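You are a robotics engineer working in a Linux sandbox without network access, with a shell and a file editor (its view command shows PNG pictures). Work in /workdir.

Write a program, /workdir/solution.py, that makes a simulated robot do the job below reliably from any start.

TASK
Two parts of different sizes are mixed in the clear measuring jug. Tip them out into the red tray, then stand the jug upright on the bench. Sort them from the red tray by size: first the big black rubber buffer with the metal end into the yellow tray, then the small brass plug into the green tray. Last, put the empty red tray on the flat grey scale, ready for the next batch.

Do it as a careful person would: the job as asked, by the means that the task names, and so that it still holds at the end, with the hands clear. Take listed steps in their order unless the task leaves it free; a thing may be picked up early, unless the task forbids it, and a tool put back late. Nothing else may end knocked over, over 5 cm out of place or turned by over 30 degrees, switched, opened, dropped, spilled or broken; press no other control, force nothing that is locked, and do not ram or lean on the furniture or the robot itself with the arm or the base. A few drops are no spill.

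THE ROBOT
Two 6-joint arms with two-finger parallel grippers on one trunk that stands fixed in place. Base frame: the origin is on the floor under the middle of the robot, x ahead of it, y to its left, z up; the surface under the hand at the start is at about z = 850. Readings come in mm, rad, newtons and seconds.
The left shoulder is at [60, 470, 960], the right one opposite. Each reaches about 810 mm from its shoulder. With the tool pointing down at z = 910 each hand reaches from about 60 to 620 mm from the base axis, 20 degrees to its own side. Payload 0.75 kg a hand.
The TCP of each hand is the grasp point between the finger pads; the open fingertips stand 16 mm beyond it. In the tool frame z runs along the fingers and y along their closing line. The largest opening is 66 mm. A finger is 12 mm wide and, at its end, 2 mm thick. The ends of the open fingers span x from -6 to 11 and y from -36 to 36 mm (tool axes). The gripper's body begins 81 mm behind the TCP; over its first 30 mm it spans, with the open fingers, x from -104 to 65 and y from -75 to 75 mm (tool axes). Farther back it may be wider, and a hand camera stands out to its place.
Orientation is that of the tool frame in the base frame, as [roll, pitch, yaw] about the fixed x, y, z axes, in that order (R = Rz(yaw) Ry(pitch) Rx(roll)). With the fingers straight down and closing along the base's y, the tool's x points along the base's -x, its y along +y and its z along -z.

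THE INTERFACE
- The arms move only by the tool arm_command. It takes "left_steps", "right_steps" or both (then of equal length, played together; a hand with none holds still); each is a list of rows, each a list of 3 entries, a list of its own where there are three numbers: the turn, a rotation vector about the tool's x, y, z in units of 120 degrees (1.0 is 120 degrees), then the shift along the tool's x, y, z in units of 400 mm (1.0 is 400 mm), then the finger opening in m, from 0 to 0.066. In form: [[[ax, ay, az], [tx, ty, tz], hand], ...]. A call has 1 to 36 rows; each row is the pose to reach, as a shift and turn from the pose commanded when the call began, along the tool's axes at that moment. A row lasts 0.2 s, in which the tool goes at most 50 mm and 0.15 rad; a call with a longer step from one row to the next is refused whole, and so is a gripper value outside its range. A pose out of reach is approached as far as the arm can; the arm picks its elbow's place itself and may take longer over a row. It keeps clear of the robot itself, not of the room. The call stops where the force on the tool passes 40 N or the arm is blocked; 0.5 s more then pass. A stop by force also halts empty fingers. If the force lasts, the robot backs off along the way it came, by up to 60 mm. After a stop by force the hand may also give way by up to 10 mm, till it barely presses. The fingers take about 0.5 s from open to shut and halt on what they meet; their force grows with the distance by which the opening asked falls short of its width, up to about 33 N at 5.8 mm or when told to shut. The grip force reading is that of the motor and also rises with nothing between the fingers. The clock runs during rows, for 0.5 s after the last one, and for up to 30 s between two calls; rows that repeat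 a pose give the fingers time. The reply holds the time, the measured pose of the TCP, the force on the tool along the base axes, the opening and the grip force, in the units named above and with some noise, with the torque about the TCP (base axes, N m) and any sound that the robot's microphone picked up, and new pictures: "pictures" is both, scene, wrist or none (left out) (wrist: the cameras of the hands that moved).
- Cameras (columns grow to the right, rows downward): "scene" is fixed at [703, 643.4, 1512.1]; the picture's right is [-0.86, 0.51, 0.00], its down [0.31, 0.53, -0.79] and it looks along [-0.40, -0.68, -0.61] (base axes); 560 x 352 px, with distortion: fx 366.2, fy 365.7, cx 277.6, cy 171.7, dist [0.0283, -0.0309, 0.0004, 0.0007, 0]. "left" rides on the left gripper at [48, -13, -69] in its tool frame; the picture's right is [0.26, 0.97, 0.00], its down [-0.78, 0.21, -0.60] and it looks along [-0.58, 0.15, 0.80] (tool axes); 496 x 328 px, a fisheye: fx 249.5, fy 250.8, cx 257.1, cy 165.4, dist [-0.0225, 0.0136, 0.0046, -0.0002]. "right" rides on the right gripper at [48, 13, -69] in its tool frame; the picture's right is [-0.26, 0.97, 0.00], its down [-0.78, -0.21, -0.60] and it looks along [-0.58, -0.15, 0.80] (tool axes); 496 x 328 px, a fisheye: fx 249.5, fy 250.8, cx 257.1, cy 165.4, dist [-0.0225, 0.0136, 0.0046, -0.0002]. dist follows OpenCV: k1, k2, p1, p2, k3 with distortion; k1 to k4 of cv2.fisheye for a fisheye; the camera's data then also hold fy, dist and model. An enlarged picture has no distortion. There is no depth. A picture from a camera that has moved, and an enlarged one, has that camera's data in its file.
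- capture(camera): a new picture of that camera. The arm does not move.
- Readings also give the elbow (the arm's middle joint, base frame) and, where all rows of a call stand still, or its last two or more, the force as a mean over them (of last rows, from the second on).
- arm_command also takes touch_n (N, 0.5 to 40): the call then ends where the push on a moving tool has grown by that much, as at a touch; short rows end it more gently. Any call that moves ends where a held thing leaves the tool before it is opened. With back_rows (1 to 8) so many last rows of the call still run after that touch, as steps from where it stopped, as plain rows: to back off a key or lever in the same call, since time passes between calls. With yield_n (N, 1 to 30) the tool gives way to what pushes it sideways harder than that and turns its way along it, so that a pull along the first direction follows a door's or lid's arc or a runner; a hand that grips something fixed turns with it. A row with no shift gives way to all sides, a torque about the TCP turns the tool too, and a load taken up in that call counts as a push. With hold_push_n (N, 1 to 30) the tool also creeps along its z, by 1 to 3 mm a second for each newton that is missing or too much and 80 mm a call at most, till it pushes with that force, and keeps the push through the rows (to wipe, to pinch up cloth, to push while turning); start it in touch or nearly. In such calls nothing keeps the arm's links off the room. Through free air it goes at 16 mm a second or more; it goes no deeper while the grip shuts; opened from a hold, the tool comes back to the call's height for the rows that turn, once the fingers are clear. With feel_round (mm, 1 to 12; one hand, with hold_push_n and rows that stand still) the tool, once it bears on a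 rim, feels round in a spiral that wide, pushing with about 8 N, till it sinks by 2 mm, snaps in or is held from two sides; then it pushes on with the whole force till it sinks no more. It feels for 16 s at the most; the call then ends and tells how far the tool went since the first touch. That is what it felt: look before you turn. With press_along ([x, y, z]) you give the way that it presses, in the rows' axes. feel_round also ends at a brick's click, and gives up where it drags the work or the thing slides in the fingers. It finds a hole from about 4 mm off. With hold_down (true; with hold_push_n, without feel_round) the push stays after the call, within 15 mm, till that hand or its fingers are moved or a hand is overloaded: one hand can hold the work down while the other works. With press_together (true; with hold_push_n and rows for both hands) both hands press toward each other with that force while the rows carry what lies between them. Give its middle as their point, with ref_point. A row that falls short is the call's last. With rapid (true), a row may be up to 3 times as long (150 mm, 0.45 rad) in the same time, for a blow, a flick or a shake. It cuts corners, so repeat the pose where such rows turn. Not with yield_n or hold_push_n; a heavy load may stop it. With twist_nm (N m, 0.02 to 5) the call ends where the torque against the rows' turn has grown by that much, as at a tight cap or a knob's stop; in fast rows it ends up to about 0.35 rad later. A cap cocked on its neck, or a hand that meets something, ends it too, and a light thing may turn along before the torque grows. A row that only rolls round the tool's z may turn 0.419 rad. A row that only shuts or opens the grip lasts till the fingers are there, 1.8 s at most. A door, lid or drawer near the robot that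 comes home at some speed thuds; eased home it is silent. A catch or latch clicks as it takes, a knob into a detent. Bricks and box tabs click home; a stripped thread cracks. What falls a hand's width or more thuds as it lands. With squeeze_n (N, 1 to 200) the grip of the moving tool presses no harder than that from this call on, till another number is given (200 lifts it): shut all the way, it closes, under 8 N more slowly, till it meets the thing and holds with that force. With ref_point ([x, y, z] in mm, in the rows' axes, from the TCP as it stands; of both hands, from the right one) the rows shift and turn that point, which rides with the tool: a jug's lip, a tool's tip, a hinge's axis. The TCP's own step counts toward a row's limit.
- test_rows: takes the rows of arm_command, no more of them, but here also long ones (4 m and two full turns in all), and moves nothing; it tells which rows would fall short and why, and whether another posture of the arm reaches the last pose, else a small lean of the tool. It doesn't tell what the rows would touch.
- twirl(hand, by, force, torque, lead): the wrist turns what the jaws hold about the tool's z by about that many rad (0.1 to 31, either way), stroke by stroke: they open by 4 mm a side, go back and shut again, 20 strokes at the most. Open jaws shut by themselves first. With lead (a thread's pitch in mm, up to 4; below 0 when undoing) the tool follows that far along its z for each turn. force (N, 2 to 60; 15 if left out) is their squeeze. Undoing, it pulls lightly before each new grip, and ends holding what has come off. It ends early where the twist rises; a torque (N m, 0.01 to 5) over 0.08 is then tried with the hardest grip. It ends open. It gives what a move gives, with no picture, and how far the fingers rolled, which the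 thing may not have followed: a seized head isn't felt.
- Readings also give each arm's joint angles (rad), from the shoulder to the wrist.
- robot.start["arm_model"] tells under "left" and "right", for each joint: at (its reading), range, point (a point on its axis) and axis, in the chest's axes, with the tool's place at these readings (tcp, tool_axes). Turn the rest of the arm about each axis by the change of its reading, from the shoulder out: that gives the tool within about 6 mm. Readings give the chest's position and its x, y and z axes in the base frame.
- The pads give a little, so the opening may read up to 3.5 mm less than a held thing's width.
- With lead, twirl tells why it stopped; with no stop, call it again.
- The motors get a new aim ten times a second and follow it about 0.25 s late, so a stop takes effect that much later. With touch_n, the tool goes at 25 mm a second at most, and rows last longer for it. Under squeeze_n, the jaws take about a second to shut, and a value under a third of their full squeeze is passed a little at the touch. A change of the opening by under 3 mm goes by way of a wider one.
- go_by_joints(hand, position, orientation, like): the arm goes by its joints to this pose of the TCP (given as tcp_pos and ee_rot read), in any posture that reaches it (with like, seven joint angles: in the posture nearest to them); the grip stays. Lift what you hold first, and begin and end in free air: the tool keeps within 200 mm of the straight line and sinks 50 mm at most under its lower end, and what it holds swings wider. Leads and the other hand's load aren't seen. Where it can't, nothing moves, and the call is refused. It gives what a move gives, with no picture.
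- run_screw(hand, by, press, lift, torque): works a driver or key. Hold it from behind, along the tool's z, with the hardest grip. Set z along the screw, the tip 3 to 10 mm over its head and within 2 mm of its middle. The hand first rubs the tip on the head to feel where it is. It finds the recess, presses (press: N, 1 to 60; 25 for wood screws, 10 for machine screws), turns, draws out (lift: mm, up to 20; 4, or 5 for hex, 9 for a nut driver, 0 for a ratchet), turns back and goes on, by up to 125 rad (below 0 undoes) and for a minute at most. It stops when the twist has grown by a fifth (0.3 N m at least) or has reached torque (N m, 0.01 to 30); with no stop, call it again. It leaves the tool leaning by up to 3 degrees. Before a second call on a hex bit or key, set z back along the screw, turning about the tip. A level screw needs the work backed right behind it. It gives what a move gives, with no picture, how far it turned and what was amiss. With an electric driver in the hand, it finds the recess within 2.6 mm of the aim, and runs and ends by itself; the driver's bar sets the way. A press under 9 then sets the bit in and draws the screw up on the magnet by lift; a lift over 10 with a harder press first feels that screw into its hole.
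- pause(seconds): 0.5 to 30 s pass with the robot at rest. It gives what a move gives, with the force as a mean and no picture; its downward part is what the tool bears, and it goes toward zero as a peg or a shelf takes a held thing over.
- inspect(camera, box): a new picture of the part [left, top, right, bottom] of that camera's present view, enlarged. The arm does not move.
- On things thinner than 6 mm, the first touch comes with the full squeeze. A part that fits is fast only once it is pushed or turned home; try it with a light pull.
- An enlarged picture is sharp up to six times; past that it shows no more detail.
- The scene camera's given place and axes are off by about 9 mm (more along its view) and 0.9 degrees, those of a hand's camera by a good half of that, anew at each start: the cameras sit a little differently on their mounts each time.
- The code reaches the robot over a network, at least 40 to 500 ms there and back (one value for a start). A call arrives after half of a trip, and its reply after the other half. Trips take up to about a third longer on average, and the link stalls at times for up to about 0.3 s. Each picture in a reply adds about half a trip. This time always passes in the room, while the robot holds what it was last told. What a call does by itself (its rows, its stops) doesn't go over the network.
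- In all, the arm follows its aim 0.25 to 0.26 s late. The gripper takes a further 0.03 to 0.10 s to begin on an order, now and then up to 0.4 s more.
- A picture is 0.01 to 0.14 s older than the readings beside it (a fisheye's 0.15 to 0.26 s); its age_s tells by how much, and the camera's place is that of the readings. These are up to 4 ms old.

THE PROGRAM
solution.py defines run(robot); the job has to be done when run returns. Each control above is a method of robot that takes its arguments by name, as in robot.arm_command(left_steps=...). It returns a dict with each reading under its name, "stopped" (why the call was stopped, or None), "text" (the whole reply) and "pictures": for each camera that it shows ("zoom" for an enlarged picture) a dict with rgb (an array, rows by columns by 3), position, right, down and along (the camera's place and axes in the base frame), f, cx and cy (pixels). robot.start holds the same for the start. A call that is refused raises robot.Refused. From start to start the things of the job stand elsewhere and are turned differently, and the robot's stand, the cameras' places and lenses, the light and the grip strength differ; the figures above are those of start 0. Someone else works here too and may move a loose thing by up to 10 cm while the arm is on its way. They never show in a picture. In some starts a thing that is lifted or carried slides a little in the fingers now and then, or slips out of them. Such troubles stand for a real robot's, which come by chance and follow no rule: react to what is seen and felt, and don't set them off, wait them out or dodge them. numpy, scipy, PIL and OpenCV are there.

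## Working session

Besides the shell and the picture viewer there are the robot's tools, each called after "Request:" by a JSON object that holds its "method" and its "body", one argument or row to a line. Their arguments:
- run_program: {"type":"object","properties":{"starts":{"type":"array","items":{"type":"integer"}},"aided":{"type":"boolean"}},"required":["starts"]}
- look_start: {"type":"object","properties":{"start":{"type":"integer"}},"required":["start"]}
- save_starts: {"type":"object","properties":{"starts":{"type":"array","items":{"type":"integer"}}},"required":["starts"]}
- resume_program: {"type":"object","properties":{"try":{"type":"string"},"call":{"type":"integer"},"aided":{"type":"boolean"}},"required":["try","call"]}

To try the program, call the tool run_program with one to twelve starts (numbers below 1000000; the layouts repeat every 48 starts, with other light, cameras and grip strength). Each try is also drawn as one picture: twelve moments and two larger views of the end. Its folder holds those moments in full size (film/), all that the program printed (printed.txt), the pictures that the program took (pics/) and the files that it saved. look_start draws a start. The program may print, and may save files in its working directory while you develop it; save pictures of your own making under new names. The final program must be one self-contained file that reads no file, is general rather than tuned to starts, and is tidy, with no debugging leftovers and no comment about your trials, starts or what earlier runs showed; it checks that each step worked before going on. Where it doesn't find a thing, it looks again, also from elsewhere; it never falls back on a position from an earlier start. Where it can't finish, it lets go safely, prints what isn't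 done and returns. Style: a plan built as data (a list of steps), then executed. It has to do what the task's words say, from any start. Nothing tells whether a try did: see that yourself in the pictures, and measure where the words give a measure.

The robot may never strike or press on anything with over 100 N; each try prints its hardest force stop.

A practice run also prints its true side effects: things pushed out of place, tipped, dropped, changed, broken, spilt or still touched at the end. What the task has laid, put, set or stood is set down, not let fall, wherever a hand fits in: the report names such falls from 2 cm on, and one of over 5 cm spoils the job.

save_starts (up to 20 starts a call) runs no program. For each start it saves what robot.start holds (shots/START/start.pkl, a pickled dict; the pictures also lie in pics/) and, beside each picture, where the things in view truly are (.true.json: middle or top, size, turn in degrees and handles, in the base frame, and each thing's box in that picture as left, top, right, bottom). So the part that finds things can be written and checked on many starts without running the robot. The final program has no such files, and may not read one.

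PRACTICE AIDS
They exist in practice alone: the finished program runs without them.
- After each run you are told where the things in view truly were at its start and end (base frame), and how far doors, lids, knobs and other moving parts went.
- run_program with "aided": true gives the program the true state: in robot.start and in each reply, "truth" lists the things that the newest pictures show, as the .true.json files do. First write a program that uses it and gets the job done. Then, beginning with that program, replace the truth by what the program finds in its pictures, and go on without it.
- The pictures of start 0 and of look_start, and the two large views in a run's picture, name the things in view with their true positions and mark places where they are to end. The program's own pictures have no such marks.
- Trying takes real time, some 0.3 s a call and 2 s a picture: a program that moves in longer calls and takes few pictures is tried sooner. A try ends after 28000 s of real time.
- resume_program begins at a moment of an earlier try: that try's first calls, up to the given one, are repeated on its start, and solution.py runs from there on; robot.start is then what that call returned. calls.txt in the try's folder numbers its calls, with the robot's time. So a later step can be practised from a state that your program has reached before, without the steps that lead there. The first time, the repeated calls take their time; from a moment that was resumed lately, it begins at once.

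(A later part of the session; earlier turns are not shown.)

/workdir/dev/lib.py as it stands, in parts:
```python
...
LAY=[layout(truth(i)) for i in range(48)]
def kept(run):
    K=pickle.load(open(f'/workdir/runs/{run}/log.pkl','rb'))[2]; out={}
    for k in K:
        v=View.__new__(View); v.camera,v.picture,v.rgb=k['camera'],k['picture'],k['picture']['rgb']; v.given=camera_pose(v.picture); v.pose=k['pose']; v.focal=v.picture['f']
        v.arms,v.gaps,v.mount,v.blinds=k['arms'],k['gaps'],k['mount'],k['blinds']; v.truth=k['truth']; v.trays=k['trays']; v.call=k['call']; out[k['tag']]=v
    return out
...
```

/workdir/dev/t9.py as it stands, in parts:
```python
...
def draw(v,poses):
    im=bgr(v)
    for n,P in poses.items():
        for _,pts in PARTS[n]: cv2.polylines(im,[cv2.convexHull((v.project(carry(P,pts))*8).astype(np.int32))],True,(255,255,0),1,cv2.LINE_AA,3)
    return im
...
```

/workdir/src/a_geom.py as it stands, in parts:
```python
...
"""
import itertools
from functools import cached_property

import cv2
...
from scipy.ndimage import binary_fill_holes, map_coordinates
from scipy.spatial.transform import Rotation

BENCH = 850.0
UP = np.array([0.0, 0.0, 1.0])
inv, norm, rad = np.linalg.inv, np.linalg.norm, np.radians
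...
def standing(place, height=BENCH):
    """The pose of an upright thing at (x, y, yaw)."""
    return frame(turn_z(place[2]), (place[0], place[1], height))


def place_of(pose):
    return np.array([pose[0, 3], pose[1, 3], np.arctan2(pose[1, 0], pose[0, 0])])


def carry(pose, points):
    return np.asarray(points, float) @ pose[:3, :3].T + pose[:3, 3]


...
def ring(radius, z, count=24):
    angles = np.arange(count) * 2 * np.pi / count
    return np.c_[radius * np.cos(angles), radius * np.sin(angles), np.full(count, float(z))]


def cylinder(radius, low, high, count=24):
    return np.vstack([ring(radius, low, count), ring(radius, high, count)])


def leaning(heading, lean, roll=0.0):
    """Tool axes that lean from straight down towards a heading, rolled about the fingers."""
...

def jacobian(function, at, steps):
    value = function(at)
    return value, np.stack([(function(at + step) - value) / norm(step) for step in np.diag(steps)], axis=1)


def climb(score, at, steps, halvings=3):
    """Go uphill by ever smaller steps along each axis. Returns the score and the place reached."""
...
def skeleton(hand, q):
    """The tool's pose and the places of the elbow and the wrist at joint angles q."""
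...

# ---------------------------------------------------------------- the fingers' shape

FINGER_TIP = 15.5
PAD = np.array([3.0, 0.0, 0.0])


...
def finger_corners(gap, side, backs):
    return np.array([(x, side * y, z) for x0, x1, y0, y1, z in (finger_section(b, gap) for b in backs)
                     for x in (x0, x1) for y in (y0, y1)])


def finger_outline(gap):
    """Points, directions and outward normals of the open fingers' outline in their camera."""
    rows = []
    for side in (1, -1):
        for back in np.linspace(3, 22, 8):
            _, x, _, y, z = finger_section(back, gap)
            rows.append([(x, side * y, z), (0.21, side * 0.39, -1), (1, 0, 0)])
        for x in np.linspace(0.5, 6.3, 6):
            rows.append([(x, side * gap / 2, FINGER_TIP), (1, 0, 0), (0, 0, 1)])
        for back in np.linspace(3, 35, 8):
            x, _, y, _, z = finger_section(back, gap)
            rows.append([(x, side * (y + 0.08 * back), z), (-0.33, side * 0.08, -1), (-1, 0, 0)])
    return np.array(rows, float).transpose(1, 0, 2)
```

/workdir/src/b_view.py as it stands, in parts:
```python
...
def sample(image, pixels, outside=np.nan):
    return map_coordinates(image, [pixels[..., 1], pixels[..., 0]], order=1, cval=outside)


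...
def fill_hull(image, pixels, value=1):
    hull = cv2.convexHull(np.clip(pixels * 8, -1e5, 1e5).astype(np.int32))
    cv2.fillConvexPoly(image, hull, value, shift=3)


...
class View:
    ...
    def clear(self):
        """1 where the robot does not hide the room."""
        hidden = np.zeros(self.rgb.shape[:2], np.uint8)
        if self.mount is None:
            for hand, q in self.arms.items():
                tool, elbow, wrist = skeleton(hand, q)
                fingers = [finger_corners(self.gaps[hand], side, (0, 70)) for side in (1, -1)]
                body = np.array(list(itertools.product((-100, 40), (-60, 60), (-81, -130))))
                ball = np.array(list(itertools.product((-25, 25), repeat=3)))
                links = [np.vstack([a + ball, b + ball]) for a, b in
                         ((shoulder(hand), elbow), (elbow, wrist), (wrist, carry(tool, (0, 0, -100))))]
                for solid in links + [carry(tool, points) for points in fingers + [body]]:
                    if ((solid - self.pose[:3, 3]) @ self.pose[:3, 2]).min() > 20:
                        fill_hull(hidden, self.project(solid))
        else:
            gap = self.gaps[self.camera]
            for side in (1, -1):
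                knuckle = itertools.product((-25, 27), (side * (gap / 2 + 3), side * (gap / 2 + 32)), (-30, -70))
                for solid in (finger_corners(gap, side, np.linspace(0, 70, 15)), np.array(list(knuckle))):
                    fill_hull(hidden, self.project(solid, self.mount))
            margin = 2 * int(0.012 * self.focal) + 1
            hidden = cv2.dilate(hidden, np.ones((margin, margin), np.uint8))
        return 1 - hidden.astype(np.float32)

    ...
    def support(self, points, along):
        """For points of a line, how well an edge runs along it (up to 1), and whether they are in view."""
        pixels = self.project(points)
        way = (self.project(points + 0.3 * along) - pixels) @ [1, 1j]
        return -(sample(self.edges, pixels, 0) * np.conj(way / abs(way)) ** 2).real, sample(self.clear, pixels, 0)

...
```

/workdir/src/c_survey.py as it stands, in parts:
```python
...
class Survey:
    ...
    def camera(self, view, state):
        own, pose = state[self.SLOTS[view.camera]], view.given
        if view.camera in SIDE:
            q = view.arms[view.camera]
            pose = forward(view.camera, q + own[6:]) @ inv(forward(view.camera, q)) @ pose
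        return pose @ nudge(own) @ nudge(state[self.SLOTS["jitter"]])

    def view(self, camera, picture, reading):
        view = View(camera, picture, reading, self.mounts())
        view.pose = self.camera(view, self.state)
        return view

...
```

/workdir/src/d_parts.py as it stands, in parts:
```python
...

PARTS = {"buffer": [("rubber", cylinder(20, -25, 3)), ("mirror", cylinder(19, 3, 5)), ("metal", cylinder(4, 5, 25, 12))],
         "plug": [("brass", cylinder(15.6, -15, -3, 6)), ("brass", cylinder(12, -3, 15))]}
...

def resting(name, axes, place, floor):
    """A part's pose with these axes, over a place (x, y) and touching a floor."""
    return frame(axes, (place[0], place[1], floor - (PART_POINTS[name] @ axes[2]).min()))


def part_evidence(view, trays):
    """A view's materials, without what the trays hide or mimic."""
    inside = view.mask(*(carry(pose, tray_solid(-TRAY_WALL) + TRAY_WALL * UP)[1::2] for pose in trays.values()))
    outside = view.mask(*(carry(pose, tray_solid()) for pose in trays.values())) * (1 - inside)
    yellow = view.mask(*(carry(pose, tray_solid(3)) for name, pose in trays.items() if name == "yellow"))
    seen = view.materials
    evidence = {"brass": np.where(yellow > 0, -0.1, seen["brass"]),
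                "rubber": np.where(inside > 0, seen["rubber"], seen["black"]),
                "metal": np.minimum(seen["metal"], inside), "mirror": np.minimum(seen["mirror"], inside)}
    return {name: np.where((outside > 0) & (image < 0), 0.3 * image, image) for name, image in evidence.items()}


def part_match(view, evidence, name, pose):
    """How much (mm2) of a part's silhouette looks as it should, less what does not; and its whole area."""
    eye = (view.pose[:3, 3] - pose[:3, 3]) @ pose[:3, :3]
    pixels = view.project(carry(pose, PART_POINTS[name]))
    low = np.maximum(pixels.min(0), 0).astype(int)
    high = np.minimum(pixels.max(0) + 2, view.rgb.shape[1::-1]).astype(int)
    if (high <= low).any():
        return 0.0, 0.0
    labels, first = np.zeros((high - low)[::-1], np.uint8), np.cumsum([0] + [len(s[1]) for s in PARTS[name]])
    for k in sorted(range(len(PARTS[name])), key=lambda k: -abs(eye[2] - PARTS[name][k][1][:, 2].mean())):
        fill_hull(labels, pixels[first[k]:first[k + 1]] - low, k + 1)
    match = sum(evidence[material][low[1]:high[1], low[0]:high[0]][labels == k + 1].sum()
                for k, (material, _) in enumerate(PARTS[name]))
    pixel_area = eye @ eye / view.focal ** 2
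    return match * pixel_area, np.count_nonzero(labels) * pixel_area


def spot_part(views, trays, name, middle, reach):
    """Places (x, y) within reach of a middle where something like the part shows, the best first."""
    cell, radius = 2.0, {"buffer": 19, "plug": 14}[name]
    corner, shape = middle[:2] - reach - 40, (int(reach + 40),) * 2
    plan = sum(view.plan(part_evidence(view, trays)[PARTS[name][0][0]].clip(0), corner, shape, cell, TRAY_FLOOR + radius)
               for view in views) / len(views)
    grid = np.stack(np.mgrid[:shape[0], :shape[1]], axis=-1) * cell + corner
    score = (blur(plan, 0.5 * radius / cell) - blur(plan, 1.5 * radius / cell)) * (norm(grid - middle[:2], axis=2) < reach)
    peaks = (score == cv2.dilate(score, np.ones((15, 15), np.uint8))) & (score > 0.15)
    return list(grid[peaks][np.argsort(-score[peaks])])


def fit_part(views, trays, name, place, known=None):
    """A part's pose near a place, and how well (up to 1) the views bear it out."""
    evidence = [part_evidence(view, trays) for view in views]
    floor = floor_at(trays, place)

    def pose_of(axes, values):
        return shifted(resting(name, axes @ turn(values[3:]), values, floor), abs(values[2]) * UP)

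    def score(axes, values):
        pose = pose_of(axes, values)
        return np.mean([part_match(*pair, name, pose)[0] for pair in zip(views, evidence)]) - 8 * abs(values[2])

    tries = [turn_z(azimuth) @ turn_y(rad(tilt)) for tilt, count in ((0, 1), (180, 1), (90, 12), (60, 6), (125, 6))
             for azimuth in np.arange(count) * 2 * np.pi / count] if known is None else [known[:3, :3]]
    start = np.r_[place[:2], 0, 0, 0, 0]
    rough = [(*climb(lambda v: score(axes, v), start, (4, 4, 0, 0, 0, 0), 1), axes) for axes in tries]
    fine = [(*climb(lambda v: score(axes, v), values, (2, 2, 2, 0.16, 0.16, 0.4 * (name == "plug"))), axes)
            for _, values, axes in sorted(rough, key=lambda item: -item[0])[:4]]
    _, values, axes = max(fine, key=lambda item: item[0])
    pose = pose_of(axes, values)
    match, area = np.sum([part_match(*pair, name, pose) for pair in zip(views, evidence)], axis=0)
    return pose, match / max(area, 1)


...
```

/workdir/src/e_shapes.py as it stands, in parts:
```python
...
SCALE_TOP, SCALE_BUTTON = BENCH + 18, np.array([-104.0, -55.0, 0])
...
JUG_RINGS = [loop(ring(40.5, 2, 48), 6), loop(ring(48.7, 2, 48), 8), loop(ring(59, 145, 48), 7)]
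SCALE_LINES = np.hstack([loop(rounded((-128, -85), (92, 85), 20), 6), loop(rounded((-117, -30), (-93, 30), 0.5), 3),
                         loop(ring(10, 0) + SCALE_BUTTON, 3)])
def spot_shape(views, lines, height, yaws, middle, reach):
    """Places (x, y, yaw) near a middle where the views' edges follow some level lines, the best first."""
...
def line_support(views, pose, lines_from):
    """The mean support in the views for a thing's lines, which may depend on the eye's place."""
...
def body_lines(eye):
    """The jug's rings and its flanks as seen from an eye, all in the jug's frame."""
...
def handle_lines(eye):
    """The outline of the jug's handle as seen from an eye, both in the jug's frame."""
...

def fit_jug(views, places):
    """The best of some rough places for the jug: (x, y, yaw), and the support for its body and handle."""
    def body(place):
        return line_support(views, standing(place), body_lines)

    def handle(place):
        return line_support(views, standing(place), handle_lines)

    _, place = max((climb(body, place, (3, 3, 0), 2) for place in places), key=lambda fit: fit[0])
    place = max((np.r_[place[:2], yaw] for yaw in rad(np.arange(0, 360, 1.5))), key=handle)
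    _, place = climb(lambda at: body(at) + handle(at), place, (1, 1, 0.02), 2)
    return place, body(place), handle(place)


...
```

```bash
cd /workdir && python - <<'E'
import re
p='src/a_geom.py'; s=open(p).read()
s=s.replace("from scipy.spatial.transform import Rotation","from scipy.spatial import ConvexHull\nfrom scipy.spatial.transform import Rotation")
s=s.replace("import itertools\n","import itertools\nfrom collections import namedtuple\n")
s=s.replace('''def jacobian(function''','''def beyond(*excesses):
    """The signed distance from a solid, given how far points lie beyond each of its square-set faces."""
    excess = np.stack(np.broadcast_arrays(*excesses))
    return norm(excess.clip(0), axis=0) + excess.max(0).clip(max=0)


def jacobian(function''')
s=s.replace('''# ---------------------------------------------------------------- the fingers' shape

FINGER_TIP = 15.5
PAD = np.array([3.0, 0.0, 0.0])
''','''# ---------------------------------------------------------------- the hand's shape

OPEN, FINGER_TIP = 66.0, 15.5
PAD = np.array([3.0, 0.0, 0.0])
HAND_BODY = np.array([*itertools.product(np.linspace(-104, 65, 6), np.linspace(-75, 75, 5), (-81, -130)),
                      *itertools.product((30, 68), (-33, 33), (-62,))])


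def arm_points(hand, q):
    """Points on the forearm, the gripper's body and its camera."""
    tool, elbow, wrist = skeleton(hand, q)
    spine = np.vstack([np.linspace(elbow, wrist, 6), carry(tool, (0, 0, -160))])
    return np.vstack([carry(tool, HAND_BODY), *(spine + 45 * way for way in (*ring(1, 0, 6), -UP))])
''')
s=s.replace('''def finger_outline(gap):''','''def fingers(gap):
    return np.vstack([finger_corners(gap, side, (0, 20, 40, 60)) for side in (1, -1)])


def finger_outline(gap):''')
open(p,'w').write(s)
p='src/b_view.py'; s=open(p).read()
s=s.replace('''                fingers = [finger_corners(self.gaps[hand], side, (0, 70)) for side in (1, -1)]
''','''                jaws = [finger_corners(self.gaps[hand], side, (0, 70)) for side in (1, -1)]
''').replace("for points in fingers + [body]]","for points in jaws + [body]]")
s=s.replace(".real, sample(self.clear, pixels, 0)",".real, sample(self.plain, pixels, 0)")
open(p,'w').write(s)

p='src/d_parts.py'; s=open(p).read()
a=s.index('PARTS = {'); b=s.index('def resting')
s=s[:a]+'''Rod = namedtuple("Rod", "material radius low high sides")
PARTS = {"buffer": [Rod("rubber", 20, -25, 3, 24), Rod("mirror", 19, 3, 5, 24), Rod("metal", 4, 5, 25, 12)],
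         "plug": [Rod("brass", 15.6, -15, -3, 6), Rod("brass", 12, -3, 15, 24)]}
PART_POINTS = {name: np.vstack([ring(rod.radius, z, rod.sides) for rod in rods for z in (rod.low, rod.high)])
               for name, rods in PARTS.items()}


'''+s[b:]
s=s.replace('''    evidence = {"brass": np.where(yellow > 0, -0.1, seen["brass"]),
                "rubber": np.where(inside > 0, seen["rubber"], seen["black"]),
                "metal": np.minimum(seen["metal"], inside), "mirror": np.minimum(seen["mirror"], inside)}
    return {name: np.where((outside > 0) & (image < 0), 0.3 * image, image) for name, image in evidence.items()}
''','''    evidence = {"brass": np.where(yellow > 0, -0.1, seen["brass"]),
                "rubber": np.where(inside > 0, seen["rubber"], seen["black"]) - yellow * seen["brass"].clip(0),
                "metal": np.minimum(seen["metal"], inside), "mirror": np.minimum(seen["mirror"], inside)}
    return {"shown": view.clear * (1 - 0.7 * outside),
            **{name: np.where((outside > 0) & (image < 0), 0.3 * image, image) for name, image in evidence.items()}}
''')
a=s.index('    labels, first ='); b=s.index('def spot_part')
s=s[:a]+'''    rods, window = PARTS[name], np.s_[low[1]:high[1], low[0]:high[0]]
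    labels, first = np.zeros((high - low)[::-1], np.uint8), np.cumsum([0] + [2 * rod.sides for rod in rods])
    for k in sorted(range(len(rods)), key=lambda k: -abs(2 * eye[2] - rods[k].low - rods[k].high)):
        fill_hull(labels, pixels[first[k]:first[k + 1]] - low, k + 1)
    match = sum(evidence[rod.material][window][labels == k + 1].sum() for k, rod in enumerate(rods))
    pixel_area = eye @ eye / view.focal ** 2
    return match * pixel_area, evidence["shown"][window][labels > 0].sum() * pixel_area


'''+s[b:]
s=s.replace("less what does not; and its whole area.","less what does not; and how much shows.")
s=s.replace("[PARTS[name][0][0]]","[PARTS[name][0].material]").replace("return pose, match / max(area, 1)","return pose, match / max(area, 300 * len(views))")
open(p,'w').write(s)
p='src/a_geom.py'; s=open(p).read()
s=s.replace('''def cylinder(radius, low, high, count=24):
    return np.vstack([ring(radius, low, count), ring(radius, high, count)])


''','')
open(p,'w').write(s)

p='src/e_shapes.py'; s=open(p).read()
a=s.index('def fit_jug')
s=s[:a]+'''def jug_lines(eye):
    return np.hstack([body_lines(eye), handle_lines(eye)])


def refit_jug(view, place, firmness=(0, 0, 0)):
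    """The support for the jug near a place, and its (x, y, yaw); firmness holds it there, in its own axes."""
    def support(change):
        pose = standing(place) @ standing(change, 0)
        return line_support([view], pose, jug_lines) - np.dot(firmness, np.square(change))

    grid = sorted(itertools.product(range(-9, 10, 3), range(-9, 10, 3), [0]), key=support)
    best, change = max((climb(support, at, (1.5, 1.5, 0.03), 1) for at in grid[-3:]), key=lambda fit: fit[0])
    return best, place_of(standing(place) @ standing(change, 0))


def spot_jug(view, middle, reach):
    """The support for the likeliest jug within reach of a middle, and its (x, y, yaw)."""
    fits = [(0.0, None)]
    for place in spot_shape([view], JUG_RINGS, BENCH, [0.0], middle, reach)[:4]:
        _, place = climb(lambda at: line_support([view], standing(at), body_lines), place, (3, 3, 0), 2)
        fits.append(refit_jug(view, max((np.r_[place[:2], yaw] for yaw in rad(np.arange(0, 360, 1.5))),
                                        key=lambda at: line_support([view], standing(at), handle_lines))))
    return max(fits, key=lambda fit: fit[0])


def refit_scale(view, place):
    """The support for the scale near a place, and (x, y, yaw) of its pan."""
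    def support(at):
        return line_support([view], standing(at, SCALE_TOP), lambda eye: SCALE_LINES)

    grid = sorted(place + np.array(list(itertools.product((-6, -3, 0, 3, 6), (-6, -3, 0, 3, 6), [0]))), key=support)
    return max((climb(support, at, (2, 2, 0.03), 2) for at in grid[-2:]), key=lambda fit: fit[0])


def spot_scale(view, middle, reach):
    """The support for the likeliest scale within reach of a middle, and (x, y, yaw) of its pan."""
    places = spot_shape([view], [SCALE_LINES], SCALE_TOP, rad(np.arange(0, 360, 4)), middle, reach)[:4]
    return max([(0.0, None)] + [refit_scale(view, place) for place in places], key=lambda fit: fit[0])
'''
open(p,'w').write(s)
E
cat dev/t10.py; cd dev; sed -i 's/for _,pts in PARTS\[n\]: cv2/for pts in [np.vstack([ring(r.radius,z,r.sides) for z in (r.low,r.high)]) for r in PARTS[n]]: cv2/' t9.py; python t9.py
cat > t18.py <<'E'
from lib import *
for k in (0,4,6,19,31,42):
    K=kept(f'008_start{k}'); l=LAY[k]; out=[]
    def off(v): return np.r_[np.mean([v.trays[n][:2,3]-l[n][:2] for n in ('green','yellow')],0),0]
    v=K['jug0']; t=time.time(); s,p=spot_jug(v,np.array([350,200.]),230); out.append('jug %.2f %s %.1fs'%(s,((p-l['jug']-off(v))*[1,1,57]).round(0),time.time()-t))
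    for tag in ('jug0z','jug1z','jug2'):
        v=K[tag]; v.blinds=[]; s,p=refit_jug(v,p,(3e-4,3e-3,5) if tag=='jug2' else (0,0,0)); out.append('%.2f %s'%(s,((p-l['jug']-off(v))*[1,1,57]).round(0)))
    v=K['scale0']; s,p=spot_jug(v,np.array([400,-250.]),200); out.append('false %.2f'%s)
    t=time.time(); s,p=spot_scale(v,np.array([400,-200.]),230); out.append('| scale %.2f %s %.1fs'%(s,((p-l['pan']*[1,1,0]-off(v))*[1,1,57]).round(0),time.time()-t))
    for tag in ('scale1','scale1z','scenescale'):
        v=K[tag]; s,q=refit_scale(v,p); out.append('%.2f %s/%.2f'%(s,((q-l['pan']*[1,1,0]-off(v))*[1,1,57]).round(0),max(refit_scale(v,p+d)[0] for d in ([40,0,0],[0,40,0],[-40,0,0],[0,-40,0]))))
    s,p=spot_scale(K['jug0'],np.array([350,250.]),200); out.append('false %.2f'%s)
    print(k,*out)
E
python t18.py
```

```text
from lib import *
ims=[]
def dl(v,P,f,im):
    p,a=f(carry(inv(P),v.pose[:3,3]))
    for q in v.project(carry(P,p)): cv2.circle(im,tuple((q*8).astype(int)),8,(255,0,255),-1,cv2.LINE_AA,3)
    return im
if __name__=='__main__':
  for k in (0,4,6,19,31,42):
    K=kept(f'008_start{k}'); l=LAY[k]
    def off(v): return np.r_[np.mean([v.trays[n][:2,3]-l[n][:2] for n in ('green','yellow')],0),0]
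    t0=time.time(); sp=spot_shape([K['jug0']],JUG_RINGS,BENCH,[0],np.array([400,100.]),400); t1=time.time()
    print(k,'jug spot rank',int(np.argmin([norm(s[:2]-l['jug'][:2]) for s in sp])),'%.1fs'%(t1-t0),end=' ')
    for tags in (['jug0'],['jug0z'],['jug1z'],['jug0z','jug1z'],['emptyz']):
        V=[K[t] for t in tags]; pl,b,h=fit_jug(V,sp[:6] if tags!=['emptyz'] else [l['jug']+off(V[-1])]); e=pl-l['jug']-off(V[-1]); print('| %s %.0f %.0f %.0f° b%.2f h%.2f'%(tags[-1],e[0],e[1],np.degrees(e[2]),b,h),end=' ')
        if tags==['jug0z','jug1z']: ims+=[dl(v,standing(pl),handle_lines,dl(v,standing(pl),body_lines,bgr(v))) for v in V+[K['jug2z']]]+[cv2.cvtColor((abs(V[1].edges)*255).astype(np.uint8),cv2.COLOR_GRAY2BGR)]
    print('%.1fs'%(time.time()-t1))
    t0=time.time(); sp=spot_shape([K['scale0']],[SCALE_LINES],SCALE_TOP,rad(np.arange(0,360,4)),np.array([400,-150.]),350); t1=time.time()
    print('   scale rank',int(np.argmin([norm(s[:2]-l['pan'][:2]) for s in sp])),'%.1fs'%(t1-t0),end=' ')
    for tags in (['scale0'],['scale1z'],['scenescale']):
        V=[K[t] for t in tags]; b,pl=fit_scale(V,sp[:5]); e=pl[:2]-l['pan'][:2]-off(V[-1])[:2]; print('| %s %.0f %.0f %.0f° %.2f next %.2f'%(tags[-1],e[0],e[1],np.degrees(wrap(pl[2])),b,fit_scale(V,[s for s in sp[:8] if norm(s[:2]-l['pan'][:2])>20])[0]),end=' ')
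    print()
  mont(ims[:12],'m.png',4,380)
0 buffer 1 q 0.68 err [-3.25 -0.25  0.  ] tilt 90 90 2.1s [177. 178. 169.]
0 plug 1 q 0.65 err [-2.75 -1.    0.41] tilt 94 95 1.1s [177. 178. 169.]
4 buffer 2 q 0.63 err [-0.75  0.5  -0.03] tilt 90 90 1.9s [146. 148. 143.]
4 plug 1 q 0.81 err [-1.    0.25  0.27] tilt 95 93 0.9s [146. 148. 143.]
6 buffer 1 q 0.71 err [-0.75  1.    0.  ] tilt 90 90 1.9s [202. 207. 198.]
6 plug 1 q 0.79 err [-0.5  0.5  0. ] tilt 0 0 1.2s [202. 207. 198.]
19 buffer 3 q 0.80 err [-2.   -0.75  0.56] tilt 124 126 1.7s [165. 170. 169.]
19 plug 1 q 0.84 err [-1.25 -0.    0.47] tilt 96 95 1.0s [165. 170. 169.]
31 buffer 1 q 0.62 err [-0.25  0.75  0.  ] tilt 90 90 1.9s [203. 197. 182.]
31 plug 1 q 0.74 err [-0.5   0.75  0.27] tilt 94 95 1.2s [203. 197. 182.]
42 buffer 1 q 0.57 err [-0.25  4.5   0.  ] tilt 90 90 2.1s [142. 150. 147.]
42 plug 1 q 0.78 err [-0.5   5.5   0.92] tilt 4 0 1.3s [142. 150. 147.]
0 jug 0.72 [-0.  3.  2.] 2.0s 0.73 [-1.  4.  2.] 0.69 [0. 4. 2.] 0.53 [-0.  2.  2.] false 0.48 | scale 0.84 [-3.  1.  0.] 3.5s 0.88 [-2. -0.  0.]/0.38 0.93 [-1. -1.  0.]/0.35 0.54 [-2. -0. -1.]/0.38 false 0.31
4 jug 0.68 [-2.  1.  0.] 2.0s 0.65 [-1.  2.  0.] 0.71 [-1.  2.  2.] 0.51 [1. 1. 3.] false 0.35 | scale 0.82 [ 1. -2.  0.] 3.1s 0.85 [-0. -3.  0.]/0.45 0.92 [ 1. -2.  0.]/0.45 0.49 [ 1. -2. -0.]/0.39 false 0.40
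6 jug 0.67 [-4. -5.  1.] 2.1s 0.71 [-3.  0.  1.] 0.65 [-2.  3.  3.] 0.39 [-1.  2.  5.] false 0.28 | scale 0.63 [ 2. -3.  0.] 2.8s 0.85 [-0. -4.  0.]/0.44 0.93 [ 1. -4.  0.]/0.40 0.54 [-4. -2. -0.]/0.54 false 0.37
19 jug 0.78 [-2.  1.  0.] 1.7s 0.71 [-2.  1.  0.] 0.71 [-3.  1.  3.] 0.53 [-3. -1.  3.] false 0.39 | scale 0.83 [ 1. -3.  0.] 2.7s 0.87 [ 1. -4. -1.]/0.50 0.92 [ 2. -3.  0.]/0.45 0.30 [-0.  6. -2.]/0.40 false 0.37
31 jug 0.59 [-2.  2. -0.] 2.3s 0.59 [-5.  5.  1.] 0.71 [-3.  2.  3.] 0.42 [-2.  1.  3.] false 0.27 | scale 0.75 [-2. -2.  0.] 2.3s 0.90 [-2. -3.  0.]/0.41 0.94 [-2. -2.  0.]/0.39 0.60 [-2. -2. -0.]/0.34 false 0.31
42 jug 0.54 [-2.  3.  0.] 1.7s 0.56 [-3.  5.  2.] 0.72 [-1.  1.  3.] 0.53 [-1. -3.  3.] false 0.37 | scale 0.70 [ 1. -1.  1.] 2.5s 0.86 [-0. -1.  0.]/0.38 0.91 [ 0. -1.  0.]/0.37 0.66 [-2.  2.  1.]/0.36 false 0.38
```

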